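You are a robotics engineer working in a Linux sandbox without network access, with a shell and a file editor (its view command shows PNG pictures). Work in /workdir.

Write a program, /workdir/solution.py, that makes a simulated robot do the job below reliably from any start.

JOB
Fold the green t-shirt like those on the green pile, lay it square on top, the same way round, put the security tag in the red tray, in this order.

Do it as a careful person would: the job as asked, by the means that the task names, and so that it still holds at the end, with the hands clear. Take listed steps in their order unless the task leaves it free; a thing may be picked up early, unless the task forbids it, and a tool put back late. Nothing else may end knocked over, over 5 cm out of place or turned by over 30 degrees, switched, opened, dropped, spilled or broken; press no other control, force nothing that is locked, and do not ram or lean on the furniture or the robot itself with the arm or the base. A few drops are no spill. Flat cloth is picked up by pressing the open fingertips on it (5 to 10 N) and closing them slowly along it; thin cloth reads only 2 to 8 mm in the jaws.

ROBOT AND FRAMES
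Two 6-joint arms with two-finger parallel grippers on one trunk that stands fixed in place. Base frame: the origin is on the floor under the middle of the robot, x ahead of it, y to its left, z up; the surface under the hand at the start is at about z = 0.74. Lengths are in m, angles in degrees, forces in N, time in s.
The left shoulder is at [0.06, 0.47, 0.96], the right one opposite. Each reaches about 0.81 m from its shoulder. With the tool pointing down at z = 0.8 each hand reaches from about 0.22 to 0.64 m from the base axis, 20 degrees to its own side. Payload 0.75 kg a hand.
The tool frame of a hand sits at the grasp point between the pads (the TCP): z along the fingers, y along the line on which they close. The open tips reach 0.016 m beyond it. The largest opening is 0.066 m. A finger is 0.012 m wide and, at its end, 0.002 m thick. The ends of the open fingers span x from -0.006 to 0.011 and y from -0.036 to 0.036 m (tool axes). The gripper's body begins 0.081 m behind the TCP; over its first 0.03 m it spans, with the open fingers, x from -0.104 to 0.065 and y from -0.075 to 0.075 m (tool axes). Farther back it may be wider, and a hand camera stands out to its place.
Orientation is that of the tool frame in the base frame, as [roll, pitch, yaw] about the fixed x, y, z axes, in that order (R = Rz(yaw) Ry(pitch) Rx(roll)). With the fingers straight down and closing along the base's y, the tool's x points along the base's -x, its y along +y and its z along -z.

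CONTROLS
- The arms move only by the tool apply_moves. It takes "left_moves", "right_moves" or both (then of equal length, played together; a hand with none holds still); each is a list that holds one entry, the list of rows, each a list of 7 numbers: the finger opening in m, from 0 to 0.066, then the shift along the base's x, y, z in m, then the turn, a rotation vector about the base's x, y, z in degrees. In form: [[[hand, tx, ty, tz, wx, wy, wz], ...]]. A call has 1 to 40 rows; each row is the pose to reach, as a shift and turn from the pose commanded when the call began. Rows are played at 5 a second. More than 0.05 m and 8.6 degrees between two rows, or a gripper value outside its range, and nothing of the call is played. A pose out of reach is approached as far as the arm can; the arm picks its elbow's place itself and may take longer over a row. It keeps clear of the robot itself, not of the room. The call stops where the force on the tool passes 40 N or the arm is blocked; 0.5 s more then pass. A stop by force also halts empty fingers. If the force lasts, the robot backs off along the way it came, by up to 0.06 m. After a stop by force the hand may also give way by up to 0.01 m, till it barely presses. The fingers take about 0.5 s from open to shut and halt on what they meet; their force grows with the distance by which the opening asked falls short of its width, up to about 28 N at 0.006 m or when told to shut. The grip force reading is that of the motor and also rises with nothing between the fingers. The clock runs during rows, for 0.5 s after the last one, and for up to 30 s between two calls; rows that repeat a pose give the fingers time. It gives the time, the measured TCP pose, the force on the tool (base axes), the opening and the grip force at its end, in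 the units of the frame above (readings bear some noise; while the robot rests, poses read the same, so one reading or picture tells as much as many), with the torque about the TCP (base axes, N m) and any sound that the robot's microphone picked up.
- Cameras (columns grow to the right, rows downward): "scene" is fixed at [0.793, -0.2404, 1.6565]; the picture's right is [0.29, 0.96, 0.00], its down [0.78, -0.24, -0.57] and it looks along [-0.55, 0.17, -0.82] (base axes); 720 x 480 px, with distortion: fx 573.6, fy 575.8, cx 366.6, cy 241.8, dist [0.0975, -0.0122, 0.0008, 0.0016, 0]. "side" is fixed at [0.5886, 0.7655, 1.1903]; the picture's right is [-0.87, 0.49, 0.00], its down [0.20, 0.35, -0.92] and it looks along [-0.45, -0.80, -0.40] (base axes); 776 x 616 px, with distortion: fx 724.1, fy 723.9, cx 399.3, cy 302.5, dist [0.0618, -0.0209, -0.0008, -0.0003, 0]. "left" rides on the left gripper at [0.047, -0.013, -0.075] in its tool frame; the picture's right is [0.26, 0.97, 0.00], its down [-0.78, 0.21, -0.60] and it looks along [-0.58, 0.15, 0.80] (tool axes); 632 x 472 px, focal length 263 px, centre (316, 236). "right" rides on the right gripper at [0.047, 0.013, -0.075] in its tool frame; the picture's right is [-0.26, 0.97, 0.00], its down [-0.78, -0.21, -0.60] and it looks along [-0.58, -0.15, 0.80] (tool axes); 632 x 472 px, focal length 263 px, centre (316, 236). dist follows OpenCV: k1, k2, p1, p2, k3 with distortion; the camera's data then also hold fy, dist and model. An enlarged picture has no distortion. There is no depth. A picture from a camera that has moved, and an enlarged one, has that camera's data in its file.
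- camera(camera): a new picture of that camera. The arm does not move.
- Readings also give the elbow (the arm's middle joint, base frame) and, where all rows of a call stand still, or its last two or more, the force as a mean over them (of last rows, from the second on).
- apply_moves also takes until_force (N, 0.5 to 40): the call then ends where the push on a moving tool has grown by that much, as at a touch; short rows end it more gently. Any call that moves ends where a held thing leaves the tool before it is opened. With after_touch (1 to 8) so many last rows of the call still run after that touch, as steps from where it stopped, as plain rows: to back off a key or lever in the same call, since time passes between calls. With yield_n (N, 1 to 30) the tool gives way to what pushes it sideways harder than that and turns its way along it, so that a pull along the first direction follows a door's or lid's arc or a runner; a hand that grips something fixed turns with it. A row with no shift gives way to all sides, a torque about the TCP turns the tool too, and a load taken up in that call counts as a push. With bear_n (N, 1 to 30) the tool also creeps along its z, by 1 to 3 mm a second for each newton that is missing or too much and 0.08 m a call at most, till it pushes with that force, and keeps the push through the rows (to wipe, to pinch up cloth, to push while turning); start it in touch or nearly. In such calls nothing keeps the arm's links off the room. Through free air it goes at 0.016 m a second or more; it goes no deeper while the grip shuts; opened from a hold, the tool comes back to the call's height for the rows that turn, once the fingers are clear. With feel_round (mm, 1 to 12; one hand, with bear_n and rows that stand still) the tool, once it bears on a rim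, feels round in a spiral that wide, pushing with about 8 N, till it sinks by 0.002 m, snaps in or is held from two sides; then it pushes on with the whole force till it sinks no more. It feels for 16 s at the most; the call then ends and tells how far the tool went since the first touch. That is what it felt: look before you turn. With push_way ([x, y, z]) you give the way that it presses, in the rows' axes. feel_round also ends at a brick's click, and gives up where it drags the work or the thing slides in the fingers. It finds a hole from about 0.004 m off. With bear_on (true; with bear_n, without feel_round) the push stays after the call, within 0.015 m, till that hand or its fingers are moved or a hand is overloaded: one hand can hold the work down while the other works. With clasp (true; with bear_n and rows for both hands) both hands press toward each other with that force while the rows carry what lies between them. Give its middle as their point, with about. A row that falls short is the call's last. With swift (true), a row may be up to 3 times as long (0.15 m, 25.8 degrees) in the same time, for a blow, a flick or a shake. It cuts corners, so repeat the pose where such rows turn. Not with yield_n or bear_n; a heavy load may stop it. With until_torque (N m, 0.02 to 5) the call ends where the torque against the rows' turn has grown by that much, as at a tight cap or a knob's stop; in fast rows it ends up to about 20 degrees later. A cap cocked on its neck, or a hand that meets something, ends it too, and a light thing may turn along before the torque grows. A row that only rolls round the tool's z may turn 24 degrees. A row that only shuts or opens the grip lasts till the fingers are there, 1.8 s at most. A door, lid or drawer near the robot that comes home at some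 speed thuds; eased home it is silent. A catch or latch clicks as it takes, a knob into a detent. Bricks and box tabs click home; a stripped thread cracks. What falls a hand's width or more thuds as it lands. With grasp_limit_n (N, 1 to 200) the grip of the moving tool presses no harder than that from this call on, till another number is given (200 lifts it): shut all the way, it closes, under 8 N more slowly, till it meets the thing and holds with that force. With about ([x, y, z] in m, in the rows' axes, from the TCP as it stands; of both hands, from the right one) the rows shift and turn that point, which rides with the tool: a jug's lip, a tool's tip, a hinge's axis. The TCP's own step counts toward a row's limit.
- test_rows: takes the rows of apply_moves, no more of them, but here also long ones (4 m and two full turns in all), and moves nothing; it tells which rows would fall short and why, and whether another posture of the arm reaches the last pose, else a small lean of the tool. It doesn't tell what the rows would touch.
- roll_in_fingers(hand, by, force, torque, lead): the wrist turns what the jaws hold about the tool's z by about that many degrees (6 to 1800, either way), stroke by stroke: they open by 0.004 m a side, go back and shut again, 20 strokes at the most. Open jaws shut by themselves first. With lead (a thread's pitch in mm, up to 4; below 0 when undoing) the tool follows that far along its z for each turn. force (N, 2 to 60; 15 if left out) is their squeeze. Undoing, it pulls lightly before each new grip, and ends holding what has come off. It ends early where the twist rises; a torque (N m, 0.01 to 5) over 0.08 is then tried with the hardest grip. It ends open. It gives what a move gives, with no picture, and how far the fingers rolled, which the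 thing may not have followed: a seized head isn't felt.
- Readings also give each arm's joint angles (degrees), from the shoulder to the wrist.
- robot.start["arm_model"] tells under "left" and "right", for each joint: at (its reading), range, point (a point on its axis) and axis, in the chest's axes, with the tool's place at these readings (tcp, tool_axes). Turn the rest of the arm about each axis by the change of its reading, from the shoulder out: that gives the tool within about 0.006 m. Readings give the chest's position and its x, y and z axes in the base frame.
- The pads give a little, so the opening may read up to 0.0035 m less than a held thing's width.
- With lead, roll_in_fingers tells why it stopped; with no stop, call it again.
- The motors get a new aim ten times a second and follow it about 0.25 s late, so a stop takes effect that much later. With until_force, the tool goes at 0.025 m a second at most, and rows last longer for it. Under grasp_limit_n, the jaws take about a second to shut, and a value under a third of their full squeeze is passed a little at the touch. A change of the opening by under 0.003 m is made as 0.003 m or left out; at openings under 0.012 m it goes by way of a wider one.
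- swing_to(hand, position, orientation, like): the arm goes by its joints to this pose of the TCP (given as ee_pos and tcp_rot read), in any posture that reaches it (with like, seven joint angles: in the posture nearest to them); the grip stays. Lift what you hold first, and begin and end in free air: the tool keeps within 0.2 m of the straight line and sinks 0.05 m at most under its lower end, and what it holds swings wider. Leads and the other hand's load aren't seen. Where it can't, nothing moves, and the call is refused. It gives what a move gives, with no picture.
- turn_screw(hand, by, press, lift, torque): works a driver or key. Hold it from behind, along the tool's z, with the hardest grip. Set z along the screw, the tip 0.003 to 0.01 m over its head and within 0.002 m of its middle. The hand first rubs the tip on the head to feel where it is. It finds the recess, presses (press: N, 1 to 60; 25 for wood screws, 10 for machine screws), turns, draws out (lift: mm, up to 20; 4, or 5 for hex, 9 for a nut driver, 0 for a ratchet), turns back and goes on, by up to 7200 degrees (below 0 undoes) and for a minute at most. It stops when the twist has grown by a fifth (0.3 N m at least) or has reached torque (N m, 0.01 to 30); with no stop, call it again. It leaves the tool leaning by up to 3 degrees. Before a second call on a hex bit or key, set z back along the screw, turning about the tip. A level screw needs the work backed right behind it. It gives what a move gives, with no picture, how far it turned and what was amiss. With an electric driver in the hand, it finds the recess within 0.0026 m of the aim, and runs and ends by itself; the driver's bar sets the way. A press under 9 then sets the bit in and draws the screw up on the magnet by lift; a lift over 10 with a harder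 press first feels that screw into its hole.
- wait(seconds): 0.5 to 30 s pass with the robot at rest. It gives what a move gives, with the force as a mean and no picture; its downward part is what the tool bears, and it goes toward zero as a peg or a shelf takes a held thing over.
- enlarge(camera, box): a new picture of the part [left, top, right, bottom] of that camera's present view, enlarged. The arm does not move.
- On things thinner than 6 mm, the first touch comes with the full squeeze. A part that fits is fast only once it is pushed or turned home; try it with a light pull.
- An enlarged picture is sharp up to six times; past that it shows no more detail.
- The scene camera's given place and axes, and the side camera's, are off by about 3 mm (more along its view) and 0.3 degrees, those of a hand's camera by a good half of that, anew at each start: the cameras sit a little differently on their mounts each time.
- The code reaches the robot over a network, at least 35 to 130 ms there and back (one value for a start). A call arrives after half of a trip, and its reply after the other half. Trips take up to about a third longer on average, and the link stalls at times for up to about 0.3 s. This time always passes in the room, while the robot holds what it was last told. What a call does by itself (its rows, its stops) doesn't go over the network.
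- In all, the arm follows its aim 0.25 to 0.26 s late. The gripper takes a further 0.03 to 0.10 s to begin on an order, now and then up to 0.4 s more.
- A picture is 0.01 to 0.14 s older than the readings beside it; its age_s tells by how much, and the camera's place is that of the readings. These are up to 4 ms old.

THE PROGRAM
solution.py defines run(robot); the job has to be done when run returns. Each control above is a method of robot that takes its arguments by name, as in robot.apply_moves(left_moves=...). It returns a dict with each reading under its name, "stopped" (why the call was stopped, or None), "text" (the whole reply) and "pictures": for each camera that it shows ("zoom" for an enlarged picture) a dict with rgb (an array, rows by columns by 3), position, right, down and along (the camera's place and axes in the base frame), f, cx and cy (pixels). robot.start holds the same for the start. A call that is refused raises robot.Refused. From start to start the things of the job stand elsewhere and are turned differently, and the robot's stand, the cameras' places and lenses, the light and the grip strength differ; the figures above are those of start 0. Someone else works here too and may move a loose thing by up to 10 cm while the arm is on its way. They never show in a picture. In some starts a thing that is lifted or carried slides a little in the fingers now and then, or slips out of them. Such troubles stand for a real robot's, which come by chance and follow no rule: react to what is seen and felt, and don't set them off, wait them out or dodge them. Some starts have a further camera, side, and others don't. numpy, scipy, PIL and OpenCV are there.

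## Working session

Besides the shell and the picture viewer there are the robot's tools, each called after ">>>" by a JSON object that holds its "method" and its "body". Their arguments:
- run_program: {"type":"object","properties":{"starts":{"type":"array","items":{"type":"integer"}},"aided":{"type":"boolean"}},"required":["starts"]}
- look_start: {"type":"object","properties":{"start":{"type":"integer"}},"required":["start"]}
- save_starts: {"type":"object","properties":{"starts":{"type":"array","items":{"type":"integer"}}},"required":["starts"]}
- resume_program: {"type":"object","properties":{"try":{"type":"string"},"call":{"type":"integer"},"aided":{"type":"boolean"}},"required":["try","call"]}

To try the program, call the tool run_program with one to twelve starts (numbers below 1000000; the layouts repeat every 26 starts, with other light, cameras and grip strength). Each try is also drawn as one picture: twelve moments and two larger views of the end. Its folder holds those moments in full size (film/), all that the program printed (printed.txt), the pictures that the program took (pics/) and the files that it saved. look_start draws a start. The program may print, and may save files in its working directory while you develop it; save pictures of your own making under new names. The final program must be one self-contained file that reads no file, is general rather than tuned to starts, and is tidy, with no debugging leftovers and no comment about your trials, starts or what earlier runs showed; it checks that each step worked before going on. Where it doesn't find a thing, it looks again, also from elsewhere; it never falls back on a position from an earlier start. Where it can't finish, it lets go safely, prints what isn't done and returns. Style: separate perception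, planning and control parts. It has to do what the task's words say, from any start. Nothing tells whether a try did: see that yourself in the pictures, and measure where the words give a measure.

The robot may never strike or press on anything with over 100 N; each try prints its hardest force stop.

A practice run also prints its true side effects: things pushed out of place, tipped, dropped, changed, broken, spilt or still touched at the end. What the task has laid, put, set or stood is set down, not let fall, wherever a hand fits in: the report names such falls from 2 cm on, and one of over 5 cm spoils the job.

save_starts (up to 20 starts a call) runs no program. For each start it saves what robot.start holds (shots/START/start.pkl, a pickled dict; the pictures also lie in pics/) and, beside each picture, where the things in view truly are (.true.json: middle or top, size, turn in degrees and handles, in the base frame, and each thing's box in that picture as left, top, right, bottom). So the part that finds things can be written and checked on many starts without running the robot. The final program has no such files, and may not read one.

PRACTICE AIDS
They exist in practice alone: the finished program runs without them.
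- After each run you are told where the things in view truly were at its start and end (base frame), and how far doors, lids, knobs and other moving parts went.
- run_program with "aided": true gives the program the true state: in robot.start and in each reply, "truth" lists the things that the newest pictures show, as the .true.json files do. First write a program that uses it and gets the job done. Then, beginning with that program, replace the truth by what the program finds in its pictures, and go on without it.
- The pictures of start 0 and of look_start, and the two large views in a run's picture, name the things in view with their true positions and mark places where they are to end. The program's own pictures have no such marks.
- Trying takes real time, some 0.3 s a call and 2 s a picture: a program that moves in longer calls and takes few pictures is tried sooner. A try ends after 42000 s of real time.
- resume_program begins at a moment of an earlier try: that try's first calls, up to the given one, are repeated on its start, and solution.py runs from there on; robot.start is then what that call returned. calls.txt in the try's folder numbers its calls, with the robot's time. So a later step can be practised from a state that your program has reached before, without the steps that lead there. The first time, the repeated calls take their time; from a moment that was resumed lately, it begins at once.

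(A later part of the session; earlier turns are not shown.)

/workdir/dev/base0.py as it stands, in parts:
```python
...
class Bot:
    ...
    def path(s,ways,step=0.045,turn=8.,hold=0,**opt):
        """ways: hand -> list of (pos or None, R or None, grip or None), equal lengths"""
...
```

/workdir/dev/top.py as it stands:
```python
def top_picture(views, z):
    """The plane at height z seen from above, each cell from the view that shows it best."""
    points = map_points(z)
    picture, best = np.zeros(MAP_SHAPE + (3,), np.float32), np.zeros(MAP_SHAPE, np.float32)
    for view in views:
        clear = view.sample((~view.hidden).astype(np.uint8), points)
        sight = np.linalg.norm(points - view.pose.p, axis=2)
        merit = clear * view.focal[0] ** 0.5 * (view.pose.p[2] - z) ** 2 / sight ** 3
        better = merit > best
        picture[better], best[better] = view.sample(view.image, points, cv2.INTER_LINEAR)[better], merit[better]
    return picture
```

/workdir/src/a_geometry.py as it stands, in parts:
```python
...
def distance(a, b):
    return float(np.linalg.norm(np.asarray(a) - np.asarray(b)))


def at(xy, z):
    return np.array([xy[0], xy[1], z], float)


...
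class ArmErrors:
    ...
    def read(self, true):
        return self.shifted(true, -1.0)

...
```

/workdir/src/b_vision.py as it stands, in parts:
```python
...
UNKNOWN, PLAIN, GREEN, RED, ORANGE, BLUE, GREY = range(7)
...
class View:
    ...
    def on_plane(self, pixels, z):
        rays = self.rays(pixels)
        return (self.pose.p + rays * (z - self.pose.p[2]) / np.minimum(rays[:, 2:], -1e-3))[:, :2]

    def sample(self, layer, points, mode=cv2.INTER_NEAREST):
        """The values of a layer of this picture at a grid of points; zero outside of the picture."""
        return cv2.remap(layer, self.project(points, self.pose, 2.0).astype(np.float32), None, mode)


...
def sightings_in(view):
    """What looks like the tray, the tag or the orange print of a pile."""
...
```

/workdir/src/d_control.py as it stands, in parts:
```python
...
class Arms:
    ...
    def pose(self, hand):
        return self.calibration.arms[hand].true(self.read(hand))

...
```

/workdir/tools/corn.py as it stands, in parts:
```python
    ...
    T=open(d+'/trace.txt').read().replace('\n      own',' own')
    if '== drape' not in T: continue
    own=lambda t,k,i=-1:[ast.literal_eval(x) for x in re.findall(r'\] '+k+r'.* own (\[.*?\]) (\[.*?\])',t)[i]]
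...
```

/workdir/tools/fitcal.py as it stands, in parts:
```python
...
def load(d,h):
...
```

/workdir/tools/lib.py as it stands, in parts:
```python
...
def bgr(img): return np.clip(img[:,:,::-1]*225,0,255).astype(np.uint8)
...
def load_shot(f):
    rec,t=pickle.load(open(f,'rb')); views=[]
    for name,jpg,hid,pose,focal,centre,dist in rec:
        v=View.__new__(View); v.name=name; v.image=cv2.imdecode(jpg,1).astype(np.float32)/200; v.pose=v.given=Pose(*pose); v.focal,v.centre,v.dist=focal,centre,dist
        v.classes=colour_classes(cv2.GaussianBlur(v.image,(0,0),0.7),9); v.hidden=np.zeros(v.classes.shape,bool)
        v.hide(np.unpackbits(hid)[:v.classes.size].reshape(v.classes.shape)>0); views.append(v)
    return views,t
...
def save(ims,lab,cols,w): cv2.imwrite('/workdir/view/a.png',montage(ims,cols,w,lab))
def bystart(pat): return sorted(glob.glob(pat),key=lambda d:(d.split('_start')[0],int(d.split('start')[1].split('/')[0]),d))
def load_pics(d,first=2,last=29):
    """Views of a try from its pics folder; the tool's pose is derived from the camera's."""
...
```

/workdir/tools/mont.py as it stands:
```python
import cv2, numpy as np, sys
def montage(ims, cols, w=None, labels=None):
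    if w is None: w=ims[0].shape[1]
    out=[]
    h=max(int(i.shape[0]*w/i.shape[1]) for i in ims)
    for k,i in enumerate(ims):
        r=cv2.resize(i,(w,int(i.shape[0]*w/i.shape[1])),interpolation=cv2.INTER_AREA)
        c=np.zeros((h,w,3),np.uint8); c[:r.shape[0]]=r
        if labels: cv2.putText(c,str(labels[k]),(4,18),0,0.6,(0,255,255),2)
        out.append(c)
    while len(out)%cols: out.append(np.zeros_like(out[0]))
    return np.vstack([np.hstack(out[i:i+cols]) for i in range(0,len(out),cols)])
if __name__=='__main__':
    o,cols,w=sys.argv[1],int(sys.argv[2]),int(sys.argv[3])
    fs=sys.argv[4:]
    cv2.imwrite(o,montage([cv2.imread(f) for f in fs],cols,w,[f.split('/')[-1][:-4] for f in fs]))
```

```bash
cd /workdir && cat tools/build.py; export MOCK='
import hashlib,atexit
HH=hashlib.md5(); _am=M.apply_moves
def am(s,**k):
    HH.update(repr({a:(np.round(b,4)+0.0).tolist() for a,b in k.items()}).encode()); return _am(s,**k)
M.apply_moves=am; atexit.register(lambda:print(HH.hexdigest()))'
python3 tools/build.py dev/top.py dev/dbg.py dev/hooks.py; for s in 0 6 17; do (python3 tools/mock.py $s 2>&1 | tail -3 | cut -c1-200 | tr '\n' ' '; echo) ; done
mkdir -p /tmp/tidy && cp src/*.py /tmp/tidy/ && cp old/pretidy/*.py src/ && python3 tools/build.py dev/top.py dev/dbg.py dev/hooks.py; for s in 0 6 17; do (python3 tools/mock.py $s 2>&1 | tail -3 | cut -c1-200| tr '\n' ' '; echo) ; done; cp /tmp/tidy/*.py src/; python3 tools/build.py
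```

```text
import sys,glob
s=''.join(open(f).read() for f in sorted(glob.glob('/workdir/src/*.py')))
for f in sys.argv[1:]: s+='\n\n'+open(f).read()
open('/workdir/solution.py','w').write(s); compile(s,'solution.py','exec')
ok 343.8000000000003 05078a54d93f15a265cf1800bf4cefca 
ok 345.2000000000003 09d2c37f2fc5ba78c22445158f55defa 
reach side left [ 0.58 -0.06  0.86] [(3, -2)] ok 434.00000000000034 c8ae44a518b0d166052aa7afc082d726 
ok 343.8000000000003 96db468c51f0189f3fbd6d52448fff86 
ok 345.2000000000003 09d2c37f2fc5ba78c22445158f55defa 
reach side left [ 0.58 -0.06  0.86] [(3, -2)] ok 434.00000000000034 229aeefcf3ae57233ee132ef16612924 
```

>>> {"method": "run_program", "body": {"starts": [209,214,215,217,221,222,225,226,227,230,231,233]}}

```text
start 209: the program ran to its end; ended at 567 s after 342 calls; force stops 0; side effects: none; picture: runs/029_start209/film.png
truly, at the start (base frame, m): green t-shirt middle [0.404, 0.125, 0.768], its own corners (two of the hem, then the upper outer ends) [[0.428, 0.051, 0.742], [0.361, 0.121, 0.741], [0.486, 0.154, 0.741], [0.453, 0.122, 0.776]], the middle of its top edge [0.447, 0.133, 0.769], 22% lying open; security tag middle [0.366, -0.263, 0.751], turned 178.0 degrees; red tray top [0.413, 0.339, 0.744], turned 103.0 degrees; red tray middle [0.413, 0.339, 0.755], turned -77.0 degrees; folded green t-shirt middle [0.603, -0.305, 0.792], turned -116.0 degrees; folded green t-shirt middle [0.601, -0.309, 0.771], turned -115.0 degrees; folded green t-shirt middle [0.608, -0.305, 0.75], turned -118.0 degrees; folded blue t-shirt middle [0.79, 0.535, 0.812], turned -90.0 degrees
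truly, at the end (base frame, m): green t-shirt middle [0.58, -0.301, 0.818], its own corners (two of the hem, then the upper outer ends) [[0.665, -0.297, 0.804], [0.562, -0.392, 0.81], [0.615, -0.348, 0.803], [0.655, -0.31, 0.808]], the middle of its top edge [0.695, -0.364, 0.803], 30% lying open; security tag middle [0.415, 0.337, 0.755], turned 178.0 degrees; red tray top [0.413, 0.338, 0.744], turned 103.0 degrees; red tray middle [0.413, 0.338, 0.755], turned -77.0 degrees; folded green t-shirt middle [0.595, -0.309, 0.792], turned -117.0 degrees; folded green t-shirt middle [0.594, -0.309, 0.771], turned -114.0 degrees; folded green t-shirt middle [0.599, -0.304, 0.75], turned -115.0 degrees

start 214: the program ran to its end; ended at 533 s after 328 calls; force stops 0; side effects: none; picture: runs/029_start214/film.png
truly, at the start (base frame, m): green t-shirt middle [0.47, 0.168, 0.768], its own corners (two of the hem, then the upper outer ends) [[0.502, 0.097, 0.742], [0.428, 0.158, 0.741], [0.548, 0.205, 0.741], [0.52, 0.169, 0.776]], the middle of its top edge [0.512, 0.18, 0.769], 22% lying open; security tag middle [0.277, -0.376, 0.751], turned -47.0 degrees; red tray top [0.494, 0.425, 0.744], turned 79.0 degrees; red tray middle [0.494, 0.425, 0.755], turned -101.0 degrees; folded green t-shirt middle [0.559, -0.206, 0.792], turned -71.0 degrees; folded green t-shirt middle [0.565, -0.213, 0.771], turned -70.0 degrees; folded green t-shirt middle [0.569, -0.203, 0.75], turned -72.0 degrees
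truly, at the end (base frame, m): green t-shirt middle [0.536, -0.212, 0.815], its own corners (two of the hem, then the upper outer ends) [[0.608, -0.128, 0.813], [0.63, -0.294, 0.776], [0.552, -0.18, 0.813], [0.555, -0.242, 0.807]], the middle of its top edge [0.653, -0.172, 0.804], 30% lying open; security tag middle [0.493, 0.42, 0.755], turned -47.0 degrees; red tray top [0.492, 0.425, 0.744], turned 79.0 degrees; red tray middle [0.492, 0.425, 0.755], turned -101.0 degrees; folded green t-shirt middle [0.557, -0.212, 0.792], turned -75.0 degrees; folded green t-shirt middle [0.558, -0.212, 0.771], turned -71.0 degrees; folded green t-shirt middle [0.557, -0.204, 0.75], turned -73.0 degrees

start 215: the program ran to its end; ended at 495 s after 320 calls; force stops 0; side effects: none; picture: runs/029_start215/film.png
truly, at the start (base frame, m): green t-shirt middle [0.425, -0.086, 0.768], its own corners (two of the hem, then the upper outer ends) [[0.463, -0.154, 0.742], [0.385, -0.098, 0.741], [0.501, -0.042, 0.741], [0.475, -0.08, 0.776]], the middle of its top edge [0.467, -0.069, 0.769], 22% lying open; security tag middle [0.281, -0.292, 0.751], turned 52.0 degrees; red tray top [0.403, 0.283, 0.744], turned 98.0 degrees; red tray middle [0.403, 0.283, 0.755], turned -82.0 degrees; folded green t-shirt middle [0.5, -0.465, 0.792], turned -74.0 degrees; folded green t-shirt middle [0.506, -0.469, 0.771], turned -73.0 degrees; folded green t-shirt middle [0.51, -0.46, 0.75], turned -75.0 degrees
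truly, at the end (base frame, m): green t-shirt middle [0.468, -0.474, 0.816], its own corners (two of the hem, then the upper outer ends) [[0.54, -0.419, 0.806], [0.536, -0.576, 0.756], [0.512, -0.416, 0.827], [0.506, -0.509, 0.811]], the middle of its top edge [0.587, -0.447, 0.804], 29% lying open; security tag middle [0.413, 0.275, 0.755], turned 52.0 degrees; red tray top [0.415, 0.28, 0.744], turned 99.0 degrees; folded green t-shirt middle [0.484, -0.463, 0.792], turned -78.0 degrees; folded green t-shirt middle [0.491, -0.46, 0.771], turned -76.0 degrees; red tray middle [0.415, 0.28, 0.755], turned -81.0 degrees; folded green t-shirt middle [0.495, -0.452, 0.75], turned -78.0 degrees

start 217: the program ran to its end; ended at 598 s after 397 calls; force stops 0; side effects: none; picture: runs/029_start217/film.png
truly, at the start (base frame, m): green t-shirt middle [0.513, -0.209, 0.768], its own corners (two of the hem, then the upper outer ends) [[0.574, -0.258, 0.742], [0.48, -0.236, 0.741], [0.567, -0.141, 0.741], [0.557, -0.186, 0.776]], the middle of its top edge [0.546, -0.179, 0.769], 22% lying open; security tag middle [0.321, -0.506, 0.751], turned 34.0 degrees; red tray top [0.386, 0.109, 0.744], turned 84.0 degrees; red tray middle [0.386, 0.109, 0.755], turned -96.0 degrees; folded green t-shirt middle [0.564, -0.502, 0.792], turned -110.0 degrees; folded green t-shirt middle [0.564, -0.511, 0.771], turned -109.0 degrees; folded green t-shirt middle [0.571, -0.505, 0.75], turned -111.0 degrees
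truly, at the end (base frame, m): green t-shirt middle [0.536, -0.496, 0.817], its own corners (two of the hem, then the upper outer ends) [[0.628, -0.473, 0.807], [0.565, -0.572, 0.811], [0.585, -0.504, 0.827], [0.584, -0.503, 0.807]], the middle of its top edge [0.65, -0.54, 0.794], 31% lying open; security tag middle [0.38, 0.109, 0.755], turned 35.0 degrees; red tray top [0.382, 0.11, 0.744], turned 85.0 degrees; folded green t-shirt middle [0.539, -0.494, 0.792], turned -114.0 degrees; folded green t-shirt middle [0.541, -0.494, 0.771], turned -112.0 degrees; folded green t-shirt middle [0.546, -0.487, 0.75], turned -114.0 degrees; red tray middle [0.382, 0.11, 0.755], turned -95.0 degrees

start 221: the program ran to its end; ended at 593 s after 359 calls; force stops 0; side effects: none; picture: runs/029_start221/film.png
truly, at the start (base frame, m): green t-shirt middle [0.483, -0.13, 0.768], its own corners (two of the hem, then the upper outer ends) [[0.53, -0.193, 0.742], [0.444, -0.148, 0.741], [0.552, -0.077, 0.741], [0.531, -0.118, 0.776]], the middle of its top edge [0.522, -0.109, 0.769], 22% lying open; security tag middle [0.268, -0.407, 0.751], turned 156.0 degrees; red tray top [0.484, 0.155, 0.744], turned 72.0 degrees; folded green t-shirt middle [0.586, -0.432, 0.792], turned -101.0 degrees; folded green t-shirt middle [0.588, -0.447, 0.771], turned -100.0 degrees; folded green t-shirt middle [0.594, -0.44, 0.75], turned -103.0 degrees; red tray middle [0.484, 0.155, 0.755], turned -108.0 degrees
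truly, at the end (base frame, m): green t-shirt middle [0.601, -0.437, 0.81], its own corners (two of the hem, then the upper outer ends) [[0.686, -0.358, 0.778], [0.592, -0.565, 0.782], [0.648, -0.423, 0.81], [0.718, -0.426, 0.8]], the middle of its top edge [0.715, -0.482, 0.786], 35% lying open; security tag middle [0.487, 0.149, 0.755], turned 155.0 degrees; red tray top [0.486, 0.151, 0.744], turned 72.0 degrees; folded green t-shirt middle [0.596, -0.449, 0.792], turned -100.0 degrees; folded green t-shirt middle [0.598, -0.453, 0.771], turned -98.0 degrees; folded green t-shirt middle [0.603, -0.446, 0.75], turned -100.0 degrees; red tray middle [0.486, 0.151, 0.755], turned -108.0 degrees

start 222: the program ran to its end; ended at 504 s after 324 calls; force stops 0; side effects: none; picture: runs/029_start222/film.png
truly, at the start (base frame, m): green t-shirt middle [0.418, -0.068, 0.768], its own corners (two of the hem, then the upper outer ends) [[0.484, -0.108, 0.742], [0.389, -0.099, 0.741], [0.462, 0.008, 0.741], [0.458, -0.038, 0.776]], the middle of its top edge [0.446, -0.033, 0.769], 22% lying open; security tag middle [0.351, -0.372, 0.751], turned -168.0 degrees; red tray top [0.377, 0.199, 0.744], turned 127.0 degrees; red tray middle [0.377, 0.199, 0.755], turned -53.0 degrees; folded green t-shirt middle [0.541, -0.498, 0.792], turned -79.0 degrees; folded green t-shirt middle [0.547, -0.499, 0.771], turned -78.0 degrees; folded green t-shirt middle [0.551, -0.492, 0.75], turned -80.0 degrees
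truly, at the end (base frame, m): green t-shirt middle [0.507, -0.49, 0.818], its own corners (two of the hem, then the upper outer ends) [[0.568, -0.401, 0.807], [0.566, -0.53, 0.807], [0.57, -0.45, 0.808], [0.537, -0.483, 0.809]], the middle of its top edge [0.637, -0.465, 0.804], 30% lying open; security tag middle [0.376, 0.201, 0.755], turned -168.0 degrees; red tray top [0.378, 0.199, 0.744], turned 128.0 degrees; folded green t-shirt middle [0.525, -0.491, 0.792], turned -79.0 degrees; folded green t-shirt middle [0.528, -0.484, 0.771], turned -78.0 degrees; red tray middle [0.378, 0.199, 0.755], turned -52.0 degrees; folded green t-shirt middle [0.53, -0.477, 0.75], turned -78.0 degrees

start 225: the program ran to its end; ended at 728 s after 433 calls; force stops 0; side effects: none; picture: runs/029_start225/film.png
truly, at the start (base frame, m): green t-shirt middle [0.553, -0.184, 0.768], its own corners (two of the hem, then the upper outer ends) [[0.581, -0.257, 0.742], [0.511, -0.191, 0.741], [0.634, -0.152, 0.741], [0.603, -0.185, 0.777]], the middle of its top edge [0.597, -0.174, 0.769], 22% lying open; security tag middle [0.327, -0.4, 0.751], turned 85.0 degrees; red tray top [0.412, 0.147, 0.744], turned 61.0 degrees; red tray middle [0.412, 0.147, 0.755], turned -119.0 degrees; folded green t-shirt middle [0.587, -0.642, 0.792], turned -73.0 degrees; folded green t-shirt middle [0.593, -0.646, 0.771], turned -72.0 degrees; folded green t-shirt middle [0.597, -0.637, 0.75], turned -75.0 degrees
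truly, at the end (base frame, m): green t-shirt middle [0.556, -0.661, 0.822], its own corners (two of the hem, then the upper outer ends) [[0.596, -0.593, 0.804], [0.608, -0.67, 0.809], [0.621, -0.701, 0.804], [0.596, -0.649, 0.808]], the middle of its top edge [0.689, -0.642, 0.804], 26% lying open; security tag middle [0.417, 0.139, 0.755], turned 85.0 degrees; red tray top [0.419, 0.14, 0.744], turned 60.0 degrees; red tray middle [0.419, 0.14, 0.755], turned -120.0 degrees

start 226: the program ran to its end; ended at 543 s after 336 calls; force stops 0; side effects: none; picture: runs/029_start226/film.png
truly, at the start (base frame, m): green t-shirt middle [0.373, 0.032, 0.768], its own corners (two of the hem, then the upper outer ends) [[0.418, -0.032, 0.742], [0.334, 0.016, 0.741], [0.444, 0.083, 0.741], [0.422, 0.043, 0.777]], the middle of its top edge [0.413, 0.052, 0.769], 22% lying open; security tag middle [0.314, -0.277, 0.751], turned 151.0 degrees; red tray top [0.455, 0.27, 0.744], turned 51.0 degrees; folded green t-shirt middle [0.395, -0.454, 0.792], turned -84.0 degrees; red tray middle [0.455, 0.27, 0.755], turned -129.0 degrees; folded green t-shirt middle [0.401, -0.455, 0.771], turned -83.0 degrees; folded green t-shirt middle [0.406, -0.45, 0.75], turned -85.0 degrees
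truly, at the end (base frame, m): green t-shirt middle [0.361, -0.45, 0.814], its own corners (two of the hem, then the upper outer ends) [[0.426, -0.367, 0.807], [0.44, -0.513, 0.804], [0.425, -0.532, 0.816], [0.398, -0.397, 0.809]], the middle of its top edge [0.487, -0.425, 0.804], 33% lying open; security tag middle [0.457, 0.264, 0.755], turned 119.0 degrees; red tray top [0.463, 0.264, 0.744], turned 51.0 degrees; folded green t-shirt middle [0.381, -0.45, 0.792], turned -82.0 degrees; folded green t-shirt middle [0.388, -0.441, 0.771], turned -83.0 degrees; folded green t-shirt middle [0.393, -0.436, 0.75], turned -86.0 degrees; red tray middle [0.463, 0.264, 0.755], turned -129.0 degrees
Not done: lay it square on the pile

start 227: the program ran to its end; ended at 539 s after 318 calls; force stops 0; side effects: none; picture: runs/029_start227/film.png
truly, at the start (base frame, m): green t-shirt middle [0.457, -0.089, 0.768], its own corners (two of the hem, then the upper outer ends) [[0.514, -0.142, 0.742], [0.422, -0.113, 0.741], [0.516, -0.025, 0.741], [0.503, -0.069, 0.776]], the middle of its top edge [0.492, -0.061, 0.769], 22% lying open; security tag middle [0.284, -0.275, 0.751], turned -111.0 degrees; red tray top [0.374, 0.262, 0.744], turned 120.0 degrees; red tray middle [0.374, 0.262, 0.755], turned -60.0 degrees; folded green t-shirt middle [0.58, -0.379, 0.792], turned -108.0 degrees
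truly, at the end (base frame, m): green t-shirt middle [0.553, -0.373, 0.816], its own corners (two of the hem, then the upper outer ends) [[0.652, -0.342, 0.807], [0.53, -0.476, 0.774], [0.623, -0.362, 0.819], [0.572, -0.339, 0.819]], the middle of its top edge [0.68, -0.413, 0.795], 32% lying open; security tag middle [0.373, 0.264, 0.755], turned -109.0 degrees; red tray top [0.376, 0.264, 0.744], turned 120.0 degrees; red tray middle [0.376, 0.264, 0.755], turned -60.0 degrees; folded green t-shirt middle [0.565, -0.375, 0.792], turned -109.0 degrees; folded green t-shirt middle [0.566, -0.381, 0.771], turned -106.0 degrees; folded green t-shirt middle [0.571, -0.375, 0.75], turned -107.0 degrees
Not done: lay it square on the pile

start 230: the program ran to its end; ended at 492 s after 311 calls; force stops 0; side effects: none; picture: runs/029_start230/film.png
truly, at the start (base frame, m): green t-shirt middle [0.429, -0.072, 0.768], its own corners (two of the hem, then the upper outer ends) [[0.497, -0.11, 0.742], [0.401, -0.103, 0.741], [0.471, 0.005, 0.741], [0.469, -0.041, 0.776]], the middle of its top edge [0.456, -0.036, 0.769], 22% lying open; security tag middle [0.399, -0.483, 0.751], turned 101.0 degrees; red tray top [0.499, 0.248, 0.744], turned 73.0 degrees; folded green t-shirt middle [0.583, -0.388, 0.792], turned -95.0 degrees; folded green t-shirt middle [0.586, -0.398, 0.771], turned -94.0 degrees; folded green t-shirt middle [0.592, -0.395, 0.75], turned -97.0 degrees; red tray middle [0.499, 0.248, 0.755], turned -107.0 degrees
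truly, at the end (base frame, m): green t-shirt middle [0.538, -0.365, 0.819], its own corners (two of the hem, then the upper outer ends) [[0.614, -0.333, 0.813], [0.567, -0.42, 0.805], [0.603, -0.327, 0.823], [0.574, -0.351, 0.813]], the middle of its top edge [0.672, -0.36, 0.804], 29% lying open; security tag middle [0.496, 0.244, 0.755], turned 101.0 degrees; red tray top [0.501, 0.247, 0.744], turned 73.0 degrees; folded green t-shirt middle [0.565, -0.373, 0.792], turned -91.0 degrees; folded green t-shirt middle [0.571, -0.374, 0.771], turned -88.0 degrees; red tray middle [0.501, 0.247, 0.755], turned -107.0 degrees; folded green t-shirt middle [0.573, -0.37, 0.75], turned -90.0 degrees

start 231: the program ran to its end; ended at 575 s after 365 calls; force stops 0; side effects: none; picture: runs/029_start231/film.png
truly, at the start (base frame, m): green t-shirt middle [0.485, -0.194, 0.768], its own corners (two of the hem, then the upper outer ends) [[0.526, -0.26, 0.742], [0.445, -0.209, 0.741], [0.558, -0.147, 0.741], [0.534, -0.186, 0.776]], the middle of its top edge [0.525, -0.176, 0.769], 22% lying open; security tag middle [0.296, -0.434, 0.751], turned 156.0 degrees; red tray top [0.353, 0.057, 0.744], turned 73.0 degrees; red tray middle [0.353, 0.057, 0.755], turned -107.0 degrees; folded green t-shirt middle [0.541, -0.501, 0.792], turned -98.0 degrees; folded green t-shirt middle [0.543, -0.513, 0.771], turned -97.0 degrees; folded green t-shirt middle [0.549, -0.51, 0.75], turned -100.0 degrees
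truly, at the end (base frame, m): green t-shirt middle [0.509, -0.505, 0.817], its own corners (two of the hem, then the upper outer ends) [[0.59, -0.492, 0.81], [0.553, -0.575, 0.806], [0.544, -0.506, 0.81], [0.537, -0.465, 0.811]], the middle of its top edge [0.632, -0.547, 0.799], 29% lying open; security tag middle [0.358, 0.052, 0.755], turned 141.0 degrees; red tray top [0.353, 0.052, 0.744], turned 73.0 degrees; folded green t-shirt middle [0.518, -0.505, 0.792], turned -101.0 degrees; folded green t-shirt middle [0.52, -0.513, 0.771], turned -98.0 degrees; folded green t-shirt middle [0.523, -0.509, 0.75], turned -101.0 degrees

start 233: the program ran to its end; ended at 544 s after 331 calls; force stops 0; side effects: none; picture: runs/029_start233/film.png
truly, at the start (base frame, m): green t-shirt middle [0.445, 0.062, 0.768], its own corners (two of the hem, then the upper outer ends) [[0.504, 0.011, 0.742], [0.411, 0.036, 0.741], [0.5, 0.129, 0.741], [0.489, 0.084, 0.776]], the middle of its top edge [0.478, 0.091, 0.769], 22% lying open; security tag middle [0.318, -0.341, 0.751], turned 46.0 degrees; red tray top [0.385, 0.257, 0.744], turned 126.0 degrees; red tray middle [0.385, 0.257, 0.755], turned -54.0 degrees; folded green t-shirt middle [0.524, -0.428, 0.792], turned -118.0 degrees; folded green t-shirt middle [0.522, -0.432, 0.771], turned -116.0 degrees; folded green t-shirt middle [0.529, -0.429, 0.75], turned -119.0 degrees
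truly, at the end (base frame, m): green t-shirt middle [0.496, -0.405, 0.818], its own corners (two of the hem, then the upper outer ends) [[0.571, -0.4, 0.806], [0.538, -0.495, 0.805], [0.547, -0.405, 0.821], [0.558, -0.364, 0.826]], the middle of its top edge [0.608, -0.473, 0.804], 29% lying open; security tag middle [0.389, 0.259, 0.755], turned 30.0 degrees; red tray top [0.388, 0.258, 0.744], turned 126.0 degrees; folded green t-shirt middle [0.514, -0.424, 0.792], turned -119.0 degrees; folded green t-shirt middle [0.514, -0.422, 0.771], turned -116.0 degrees; red tray middle [0.388, 0.258, 0.755], turned -54.0 degrees; folded green t-shirt middle [0.52, -0.419, 0.75], turned -118.0 degrees
```

```bash
cd /workdir; ls runs/029_start221 runs/029_start221/film; cat > tools/ends.py <<'E'
"""ends.py RUN [w]: the last overhead pictures of the stack in unaided tries"""
import sys; exec(open('/workdir/tools/lib.py').read())
w=int(sys.argv[2]) if len(sys.argv)>2 else 300; ims=[];lab=[]
for d in sum([bystart(f'/workdir/runs/{r}'+('' if 'start' in r else '_*')) for r in sys.argv[1].split(',')],[]):
    fs=sorted(glob.glob(d+'/pics/*_right.png')); best=[]
    for f in fs[::-1][:22]:
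        n=int(f.split('/')[-1][:3]); v=load_pics(d,n,n)[-1]
        S=[s for s in sightings_in(v) if s.kind=='green print']
        if S and distance(S[0].spot,v.pose.p[:2])<0.2 and v.pose.p[2]>1.1: best.append((v,S[0]))
        if len(best)==2: break
    v,s=min(best,key=lambda b:distance(b[1].spot,b[0].pose.p[:2])); c=v.on_plane(s.pixel,0.835)[0]
    g=(np.indices((w,w)).transpose(1,2,0)-w/2)*-0.36/w; Pp=np.dstack([g+c+[0.025,0],np.full((w,w),0.825)])
    ims.append(bgr(v.sample(v.image,Pp,cv2.INTER_LINEAR)).copy()); lab.append(d.split('start')[-1]+' '+str(v.n))
save(ims,lab,min(len(ims),1800//w),w)
E
python3 tools/ends.py 029 300
```

```text
runs/029_start221:
calls.txt
film
film.png
pics
printed.txt
solution.py

runs/029_start221/film:
00_0s.png
01_17s.png
02_58s.png
03_84s.png
04_112s.png
05_143s.png
06_198s.png
07_250s.png
08_316s.png
09_395s.png
10_488s.png
11_593s.png
```

View /workdir/view/a.png

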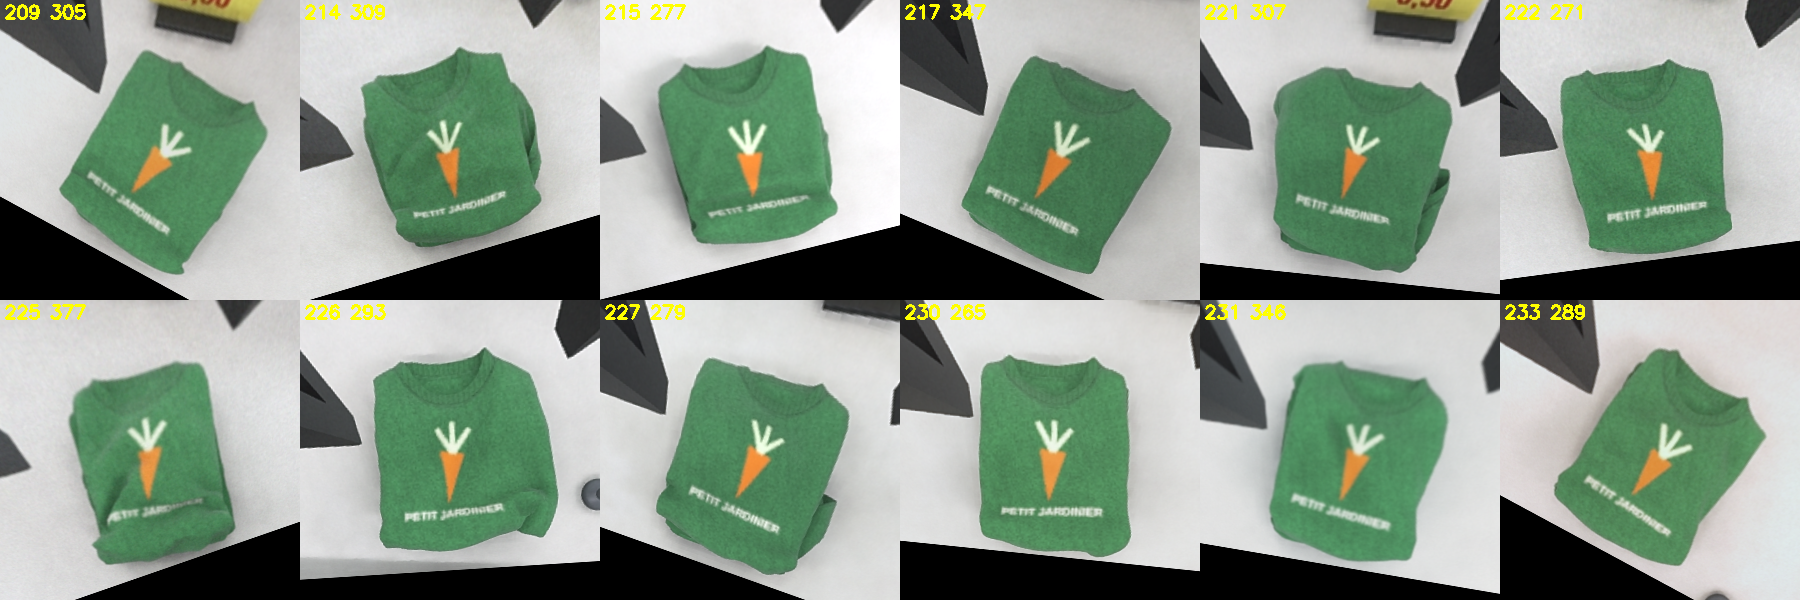

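```bash
cd /workdir && sed -i "s/if '== drape' not in T: continue/if 'JUDGE drape' not in T or 'HANG' not in T: continue/" tools/corn.py && for r in 023 024 028; do echo run $r; python3 tools/corn.py $r 2>&1 | sed -E 's/ hands [^ ]* [^ ]*//; s/ n \[.*//' ; done
```

```text
run 023
105 strip -432,-55 -412,41 pack 213,182 -101,49 -94,-36 hang 132,54,16 149,-63,27 n 190,-10,11 laid 87,69 74,-98
110 strip -445,-58 -426,30 pack 216,177 -118,39 -102,-31 hang 148,82,9 144,-50,16 n 169,30,2 laid 94,104 74,-91
111 strip -409,-19 -421,26 pack 210,175 -94,13 -74,-10 hang 140,31,22 150,-30,31 n 169,11,7 laid 82,47 75,-47
113 strip -424,-52 -412,11 pack 209,182 -103,0 -80,-46 hang 127,18,11 145,-48,36 n 169,9,3 laid 98,27 68,-76
117 strip -428,-44 -419,27 pack 219,179 -92,37 -91,-24 hang 128,54,30 153,-51,33 n 173,-8,10 laid 74,80 68,-73
118 strip -444,-47 -422,31 pack 217,175 -118,21 -83,-62 hang 136,61,10 163,-56,70 n 175,20,10 laid 101,87 46,-73
119 strip -417,-36 -414,32 pack 220,179 -91,33 -60,-20 hang 139,49,43 156,-39,56 n 171,16,10 laid 71,72 49,-50
123 strip -424,-37 -399,32 pack 218,174 -102,27 -52,-39 hang 147,48,24 141,-25,55 n 175,13,0 laid 82,67 59,-42
124 strip -417,-46 -428,38 pack 210,184 -106,52 -115,-48 hang 129,60,19 138,-80,14 n 169,20,11 laid 89,75 82,-114
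125 strip -450,-55 -437,35 pack 215,177 -114,27 -96,-40 hang 129,54,18 116,-83,39 n 165,12,2 laid 83,69 52,-108
126 strip -407,-41 -411,20 pack 212,174 -89,40 -92,-16 hang 138,40,34 150,-48,27 n 171,-5,10 laid 65,66 76,-50
127 strip -431,-69 -407,26 pack 216,171 -93,54 -71,-34 hang 125,55,32 141,-58,41 n 173,6,1 laid 79,61 61,-79
run 024
130 strip -412,-25 -422,24 pack 217,170 -79,13 -71,-63 hang 133,26,48 137,-56,50 n 167,21,4 laid 51,53 44,-52
132 strip -447,-58 -414,11 pack 214,185 -108,30 -57,-102 hang 127,55,24 139,-94,63 n 156,22,10 laid 70,81 37,-73
133 strip -440,-30 -409,24 pack 224,173 -97,27 -59,-67 hang 131,41,42 141,-51,60 n 171,-8,10 laid 59,54 20,-65
134 strip -424,-11 -416,3 pack 212,172 -99,20 -63,-53 hang 134,46,23 151,-42,43 n 165,16,4 laid 77,55 50,-55
135 strip -448,-38 -416,16 pack 218,176 -111,32 -77,-56 hang 147,59,13 153,-26,39 n 179,4,3 laid 73,100 53,-34
138 strip -442,-65 -430,16 pack 229,180 -83,50 -61,-26 hang 125,53,49 153,-34,67 n 172,3,8 laid 49,92 22,-44
140 strip -414,-14 -421,12 pack 217,177 -79,6 -53,-64 hang 142,27,36 147,-69,74 n 181,-11,10 laid 53,55 19,-56
141 strip -430,-55 -420,22 pack 221,182 -86,31 -71,-65 hang 133,40,44 138,-78,56 n 172,-23,11 laid 44,69 20,-73
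142 strip -430,-27 -397,15 pack 231,177 -69,39 -43,-51 hang 141,39,66 146,-32,85 n 171,-12,11 laid 15,69 -12,-44
146 strip -442,-53 -405,18 pack 221,175 -103,25 -70,-25 hang 126,34,24 127,-40,69 n 170,-8,12 laid 62,76 21,-32
147 strip -435,-59 -412,22 pack 213,185 -105,22 -88,-38 hang 139,39,10 139,-77,37 n 173,-6,7 laid 90,63 55,-69
148 strip -411,-37 -413,9 pack 218,180 -72,16 -68,-28 hang 147,33,33 148,-54,50 n 175,-11,7 laid 63,55 21,-59
run 028
182 strip -436,-45 -431,62 pack 215,176 -99,17 -85,-62 hang 141,21,27 127,-74,46 n 156,3,12 laid 64,39 39,-78
184 strip -441,-46 -429,23 pack 227,175 -87,26 -76,-70 hang 127,24,54 139,-82,55 n 158,0,4 laid 30,59 29,-113
185 strip -413,-13 -433,40 pack 228,177 -65,14 -73,-52 hang 128,35,56 140,-67,62 n 180,-6,9 laid 27,66 10,-66
186 strip -435,-32 -422,42 pack 218,182 -104,15 -93,-54 hang 137,45,17 137,-76,26 n 159,18,7 laid 72,48 73,-74
187 strip -443,-35 -429,36 pack 227,181 -93,12 -86,-44 hang 135,40,29 104,-71,53 n 177,-9,4 laid 55,64 25,-79
190 strip -430,-69 -435,60 pack 218,176 -72,52 -76,-53 hang 116,28,28 136,-67,66 n 167,-28,9 laid 79,40 10,-86
192 strip -406,-42 -399,31 pack 228,175 -68,19 -48,-27 hang 135,44,45 140,-53,61 n 174,-5,2 laid 25,80 27,-44
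193 strip -426,-37 -420,3 pack 226,171 -73,14 -59,-40 hang 128,33,55 146,-45,64 n 160,-12,7 laid -1,91 15,-34
194 strip -414,-17 -413,4 pack 232,188 -62,24 -49,-10 hang 138,15,80 143,-41,78 n 178,-15,7 laid 5,39 -4,-40
198 strip -440,-48 -415,9 pack 218,182 -103,30 -42,-53 hang 122,54,37 151,-46,72 n 167,-6,14 laid 53,89 21,-48
202 strip -423,-26 -434,41 pack 228,174 -76,14 -77,-23 hang 138,68,48 133,-75,51 n 176,4,5 laid 21,98 31,-67
```

```bash
cd /workdir && cat > tools/story.py <<'E'
"""story.py RUN_startS[,..] w count: top views before the lay in unaided tries (uncalibrated single views)"""
import sys; exec(open('/workdir/tools/lib.py').read())
w=int(sys.argv[2]); cnt=int(sys.argv[3]); ims=[];lab=[]
for d in sum([bystart(f'/workdir/runs/{r}'+('' if 'start' in r else '_*')) for r in sys.argv[1].split(',')],[]):
    got=[]
    for f in sorted(glob.glob(d+'/pics/*_left.json')):
        j=json.load(open(f)); n=int(f.split('/')[-1][:3])
        if n>40 and j['position'][2]>1.12 and glob.glob(d+f'/pics/{n+1:03d}_right.png') and (glob.glob(d+f'/pics/{n+4:03d}_right.png') or glob.glob(d+f'/pics/{n+5:03d}_right.png')) and (not got or n-got[-1].n>5):
            v=load_pics(d,n,n)[0]
            sp=v.on_plane(np.argwhere(v.classes[::4,::4]==GREEN)[:,::-1]*4.0,0.745) if (v.classes[::4,::4]==GREEN).any() else np.zeros((0,2))
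            if (sp[:,1]>0.03).sum()>150: got.append(v)
    got=([None]*cnt+got)[-cnt:]
    for v in got:
        g=(np.indices((w,w)).transpose(1,2,0)-w/2)*-0.56/w; Pp=np.dstack([g+[0.49,0.05],np.full((w,w),0.745)])
        ims.append(bgr(v.sample(v.image,Pp,cv2.INTER_LINEAR)).copy() if v else np.zeros((w,w,3),np.uint8)); lab.append(d.split('start')[-1]+' '+str(v and v.n))
save(ims,lab,cnt,w)
E
python3 tools/story.py 029_start214,029_start215,029_start221,029_start225,029_start226,029_start227 240 7
```

```text
(no output)
```

View /workdir/view/a.png

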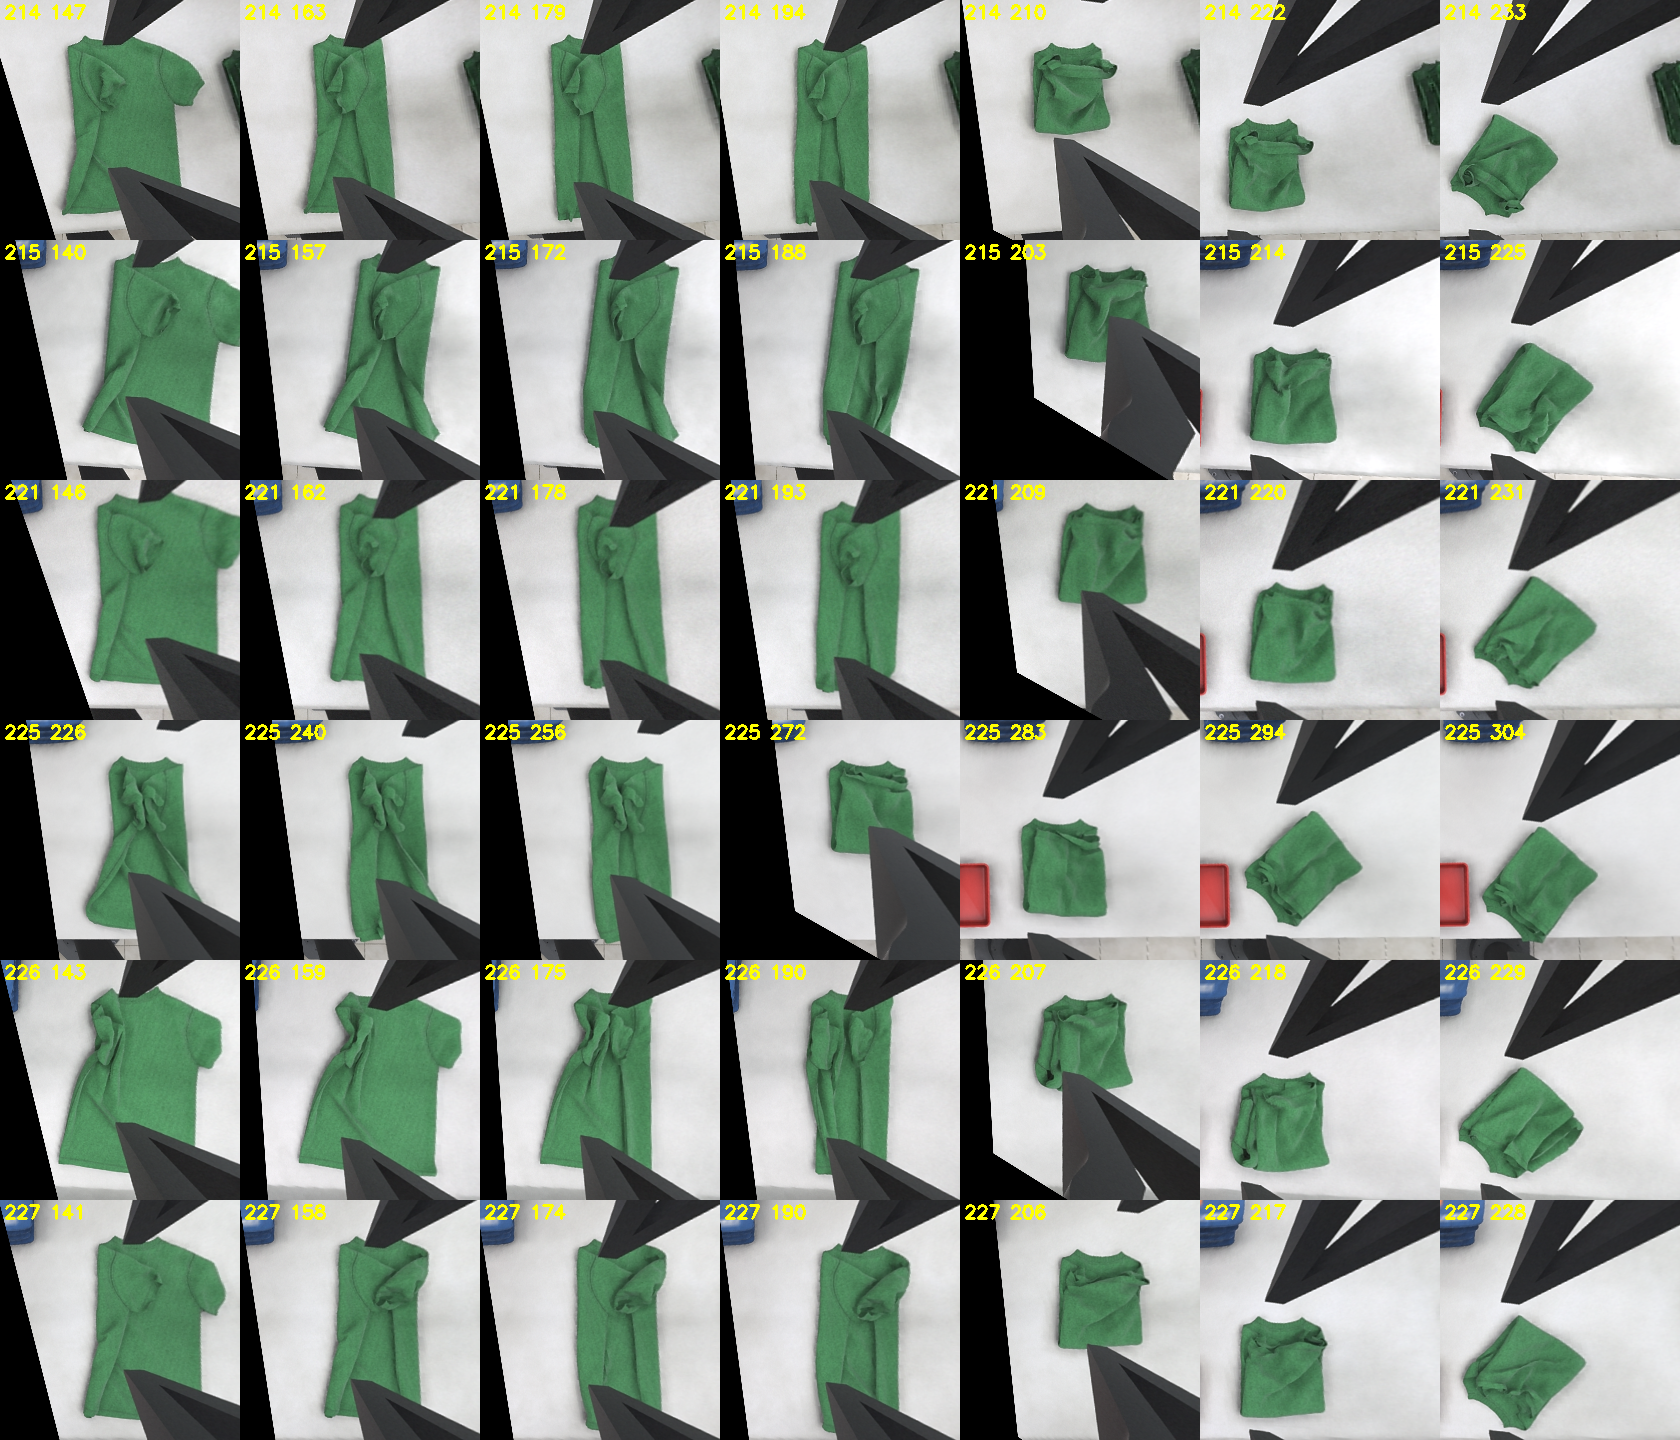

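```bash
cd /workdir && cat > tools/hemview.py <<'E'
"""hemview.py RUN w: the hem in the last three side shots with true corners"""
import sys; exec(open('/workdir/tools/lib.py').read())
w=int(sys.argv[2]); ims=[];lab=[]
for d in sum([bystart(f'/workdir/runs/{r}'+('' if 'start' in r else '_*')) for r in sys.argv[1].split(',')],[]):
    for f in sorted(glob.glob(d+'/m*_side.pkl'))[-int(sys.argv[3]):]:
        views,t=load_shot(f); c=np.mean(np.array(t['own_corners'])[:2,:2],0); c=[c[0]+0.05,t['neck'][1]]; h=int(w*0.6)
        g=(np.indices((h,w)).transpose(1,2,0)-[h/2,w/2])*-0.34/w; Pp=np.dstack([g+c,np.full((h,w),0.747)])
        v=max(views,key=lambda v:v.sample((~v.hidden).astype(np.uint8),Pp).mean()**8*((v.pose.p[2]-0.74)/np.linalg.norm(v.pose.p-at(c,0.74)))**3)
        im=v.sample(v.image,Pp,cv2.INTER_CUBIC); gl=np.median(im[v.sample(v.classes,Pp)==GREEN][:,1]); im=bgr((im/gl)**2*0.6).copy()
        for i,p in enumerate(t['own_corners'][:2]): cv2.circle(im,(int(w/2-(p[1]-c[1])*w/0.34),int(h/2-(p[0]-c[0])*w/0.34)),3,(255,0,255),1)
        ims.append(im); lab.append(d.split('start')[-1]+' '+f[-12:-9])
save(ims,lab,min(len(ims),1800//w),w)
E
python3 tools/hemview.py 028 300 3
```

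```text
(no output)
```

View /workdir/view/a.png

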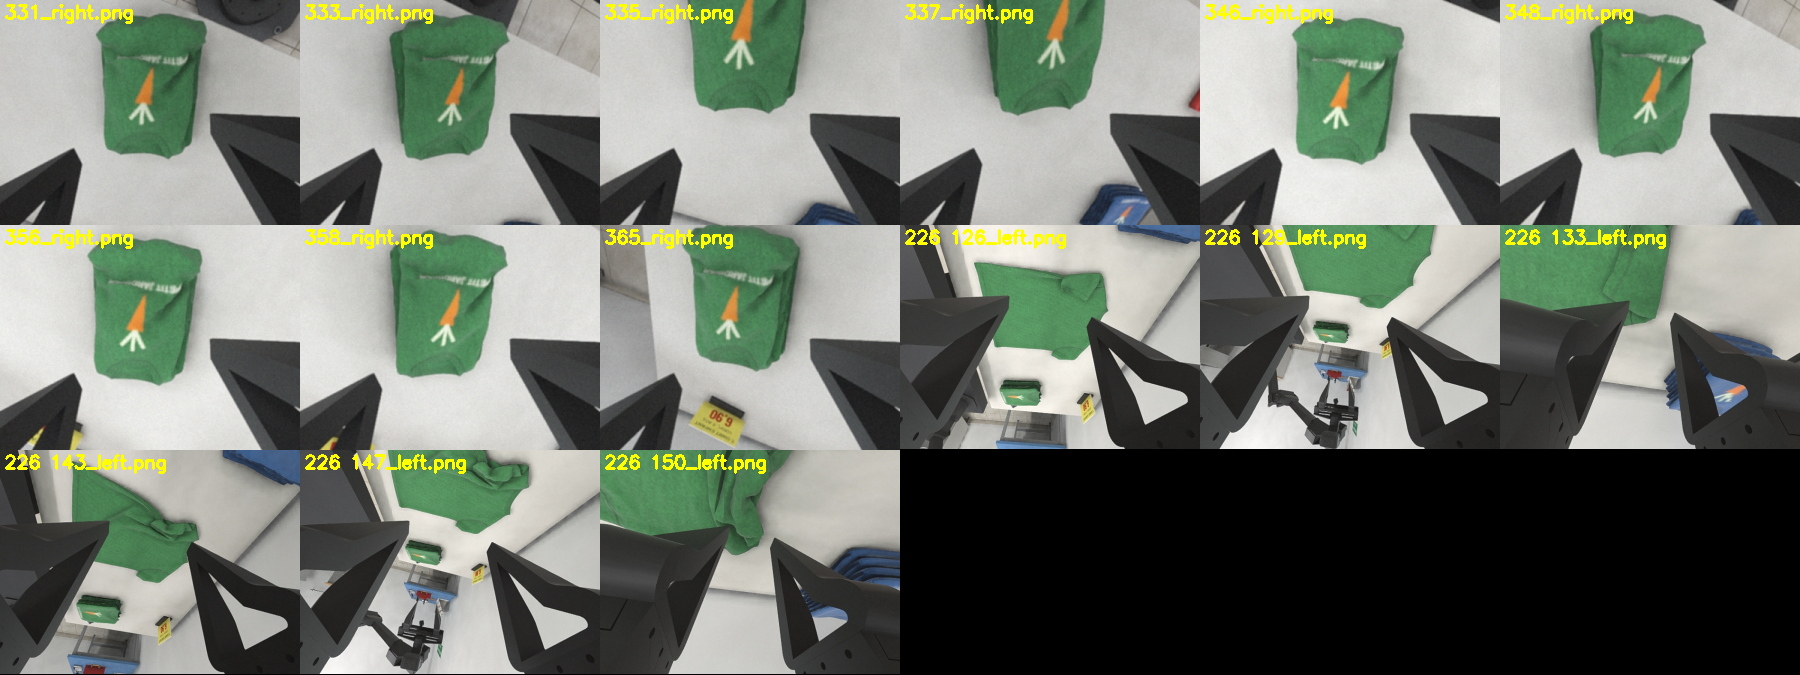

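```bash
cd /workdir && ls runs/029_start225/pics | grep png | awk -F_ '$1>=304 && $1<=380' | tr '\n' ' '; echo; ls runs/029_start226/pics | grep png | awk -F_ '$1>=100 && $1<=162' | tr '\n' ' '; python3 - <<'E'
exec(open('tools/lib.py').read())
import os
ims=[];lab=[]
fs=[f for f in sorted(glob.glob('runs/029_start225/pics/*_right.png')) if 325<=int(os.path.basename(f)[:3])<=366]
for f in fs[:12]: ims.append(cv2.imread(f)[:300,130:530]); lab.append(os.path.basename(f))
fs=[f for f in sorted(glob.glob('runs/029_start226/pics/*_left.png')) if 118<=int(os.path.basename(f)[:3])<=162]
for f in fs[:6]: ims.append(cv2.imread(f)); lab.append('226 '+os.path.basename(f))
save(ims,lab,6,300)
E
```

```text
304_left.png 305_right.png 307_left.png 308_right.png 315_right.png 317_right.png 319_left.png 320_right.png 331_right.png 333_right.png 335_right.png 337_right.png 346_right.png 348_right.png 356_right.png 358_right.png 365_right.png 367_right.png 375_right.png 377_right.png 379_left.png 
110_left.png 111_right.png 113_left.png 114_right.png 117_left.png 118_right.png 126_left.png 127_right.png 129_left.png 130_right.png 133_left.png 143_left.png 144_right.png 147_left.png 148_right.png 150_left.png 159_left.png 160_right.png 162_left.png 
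```

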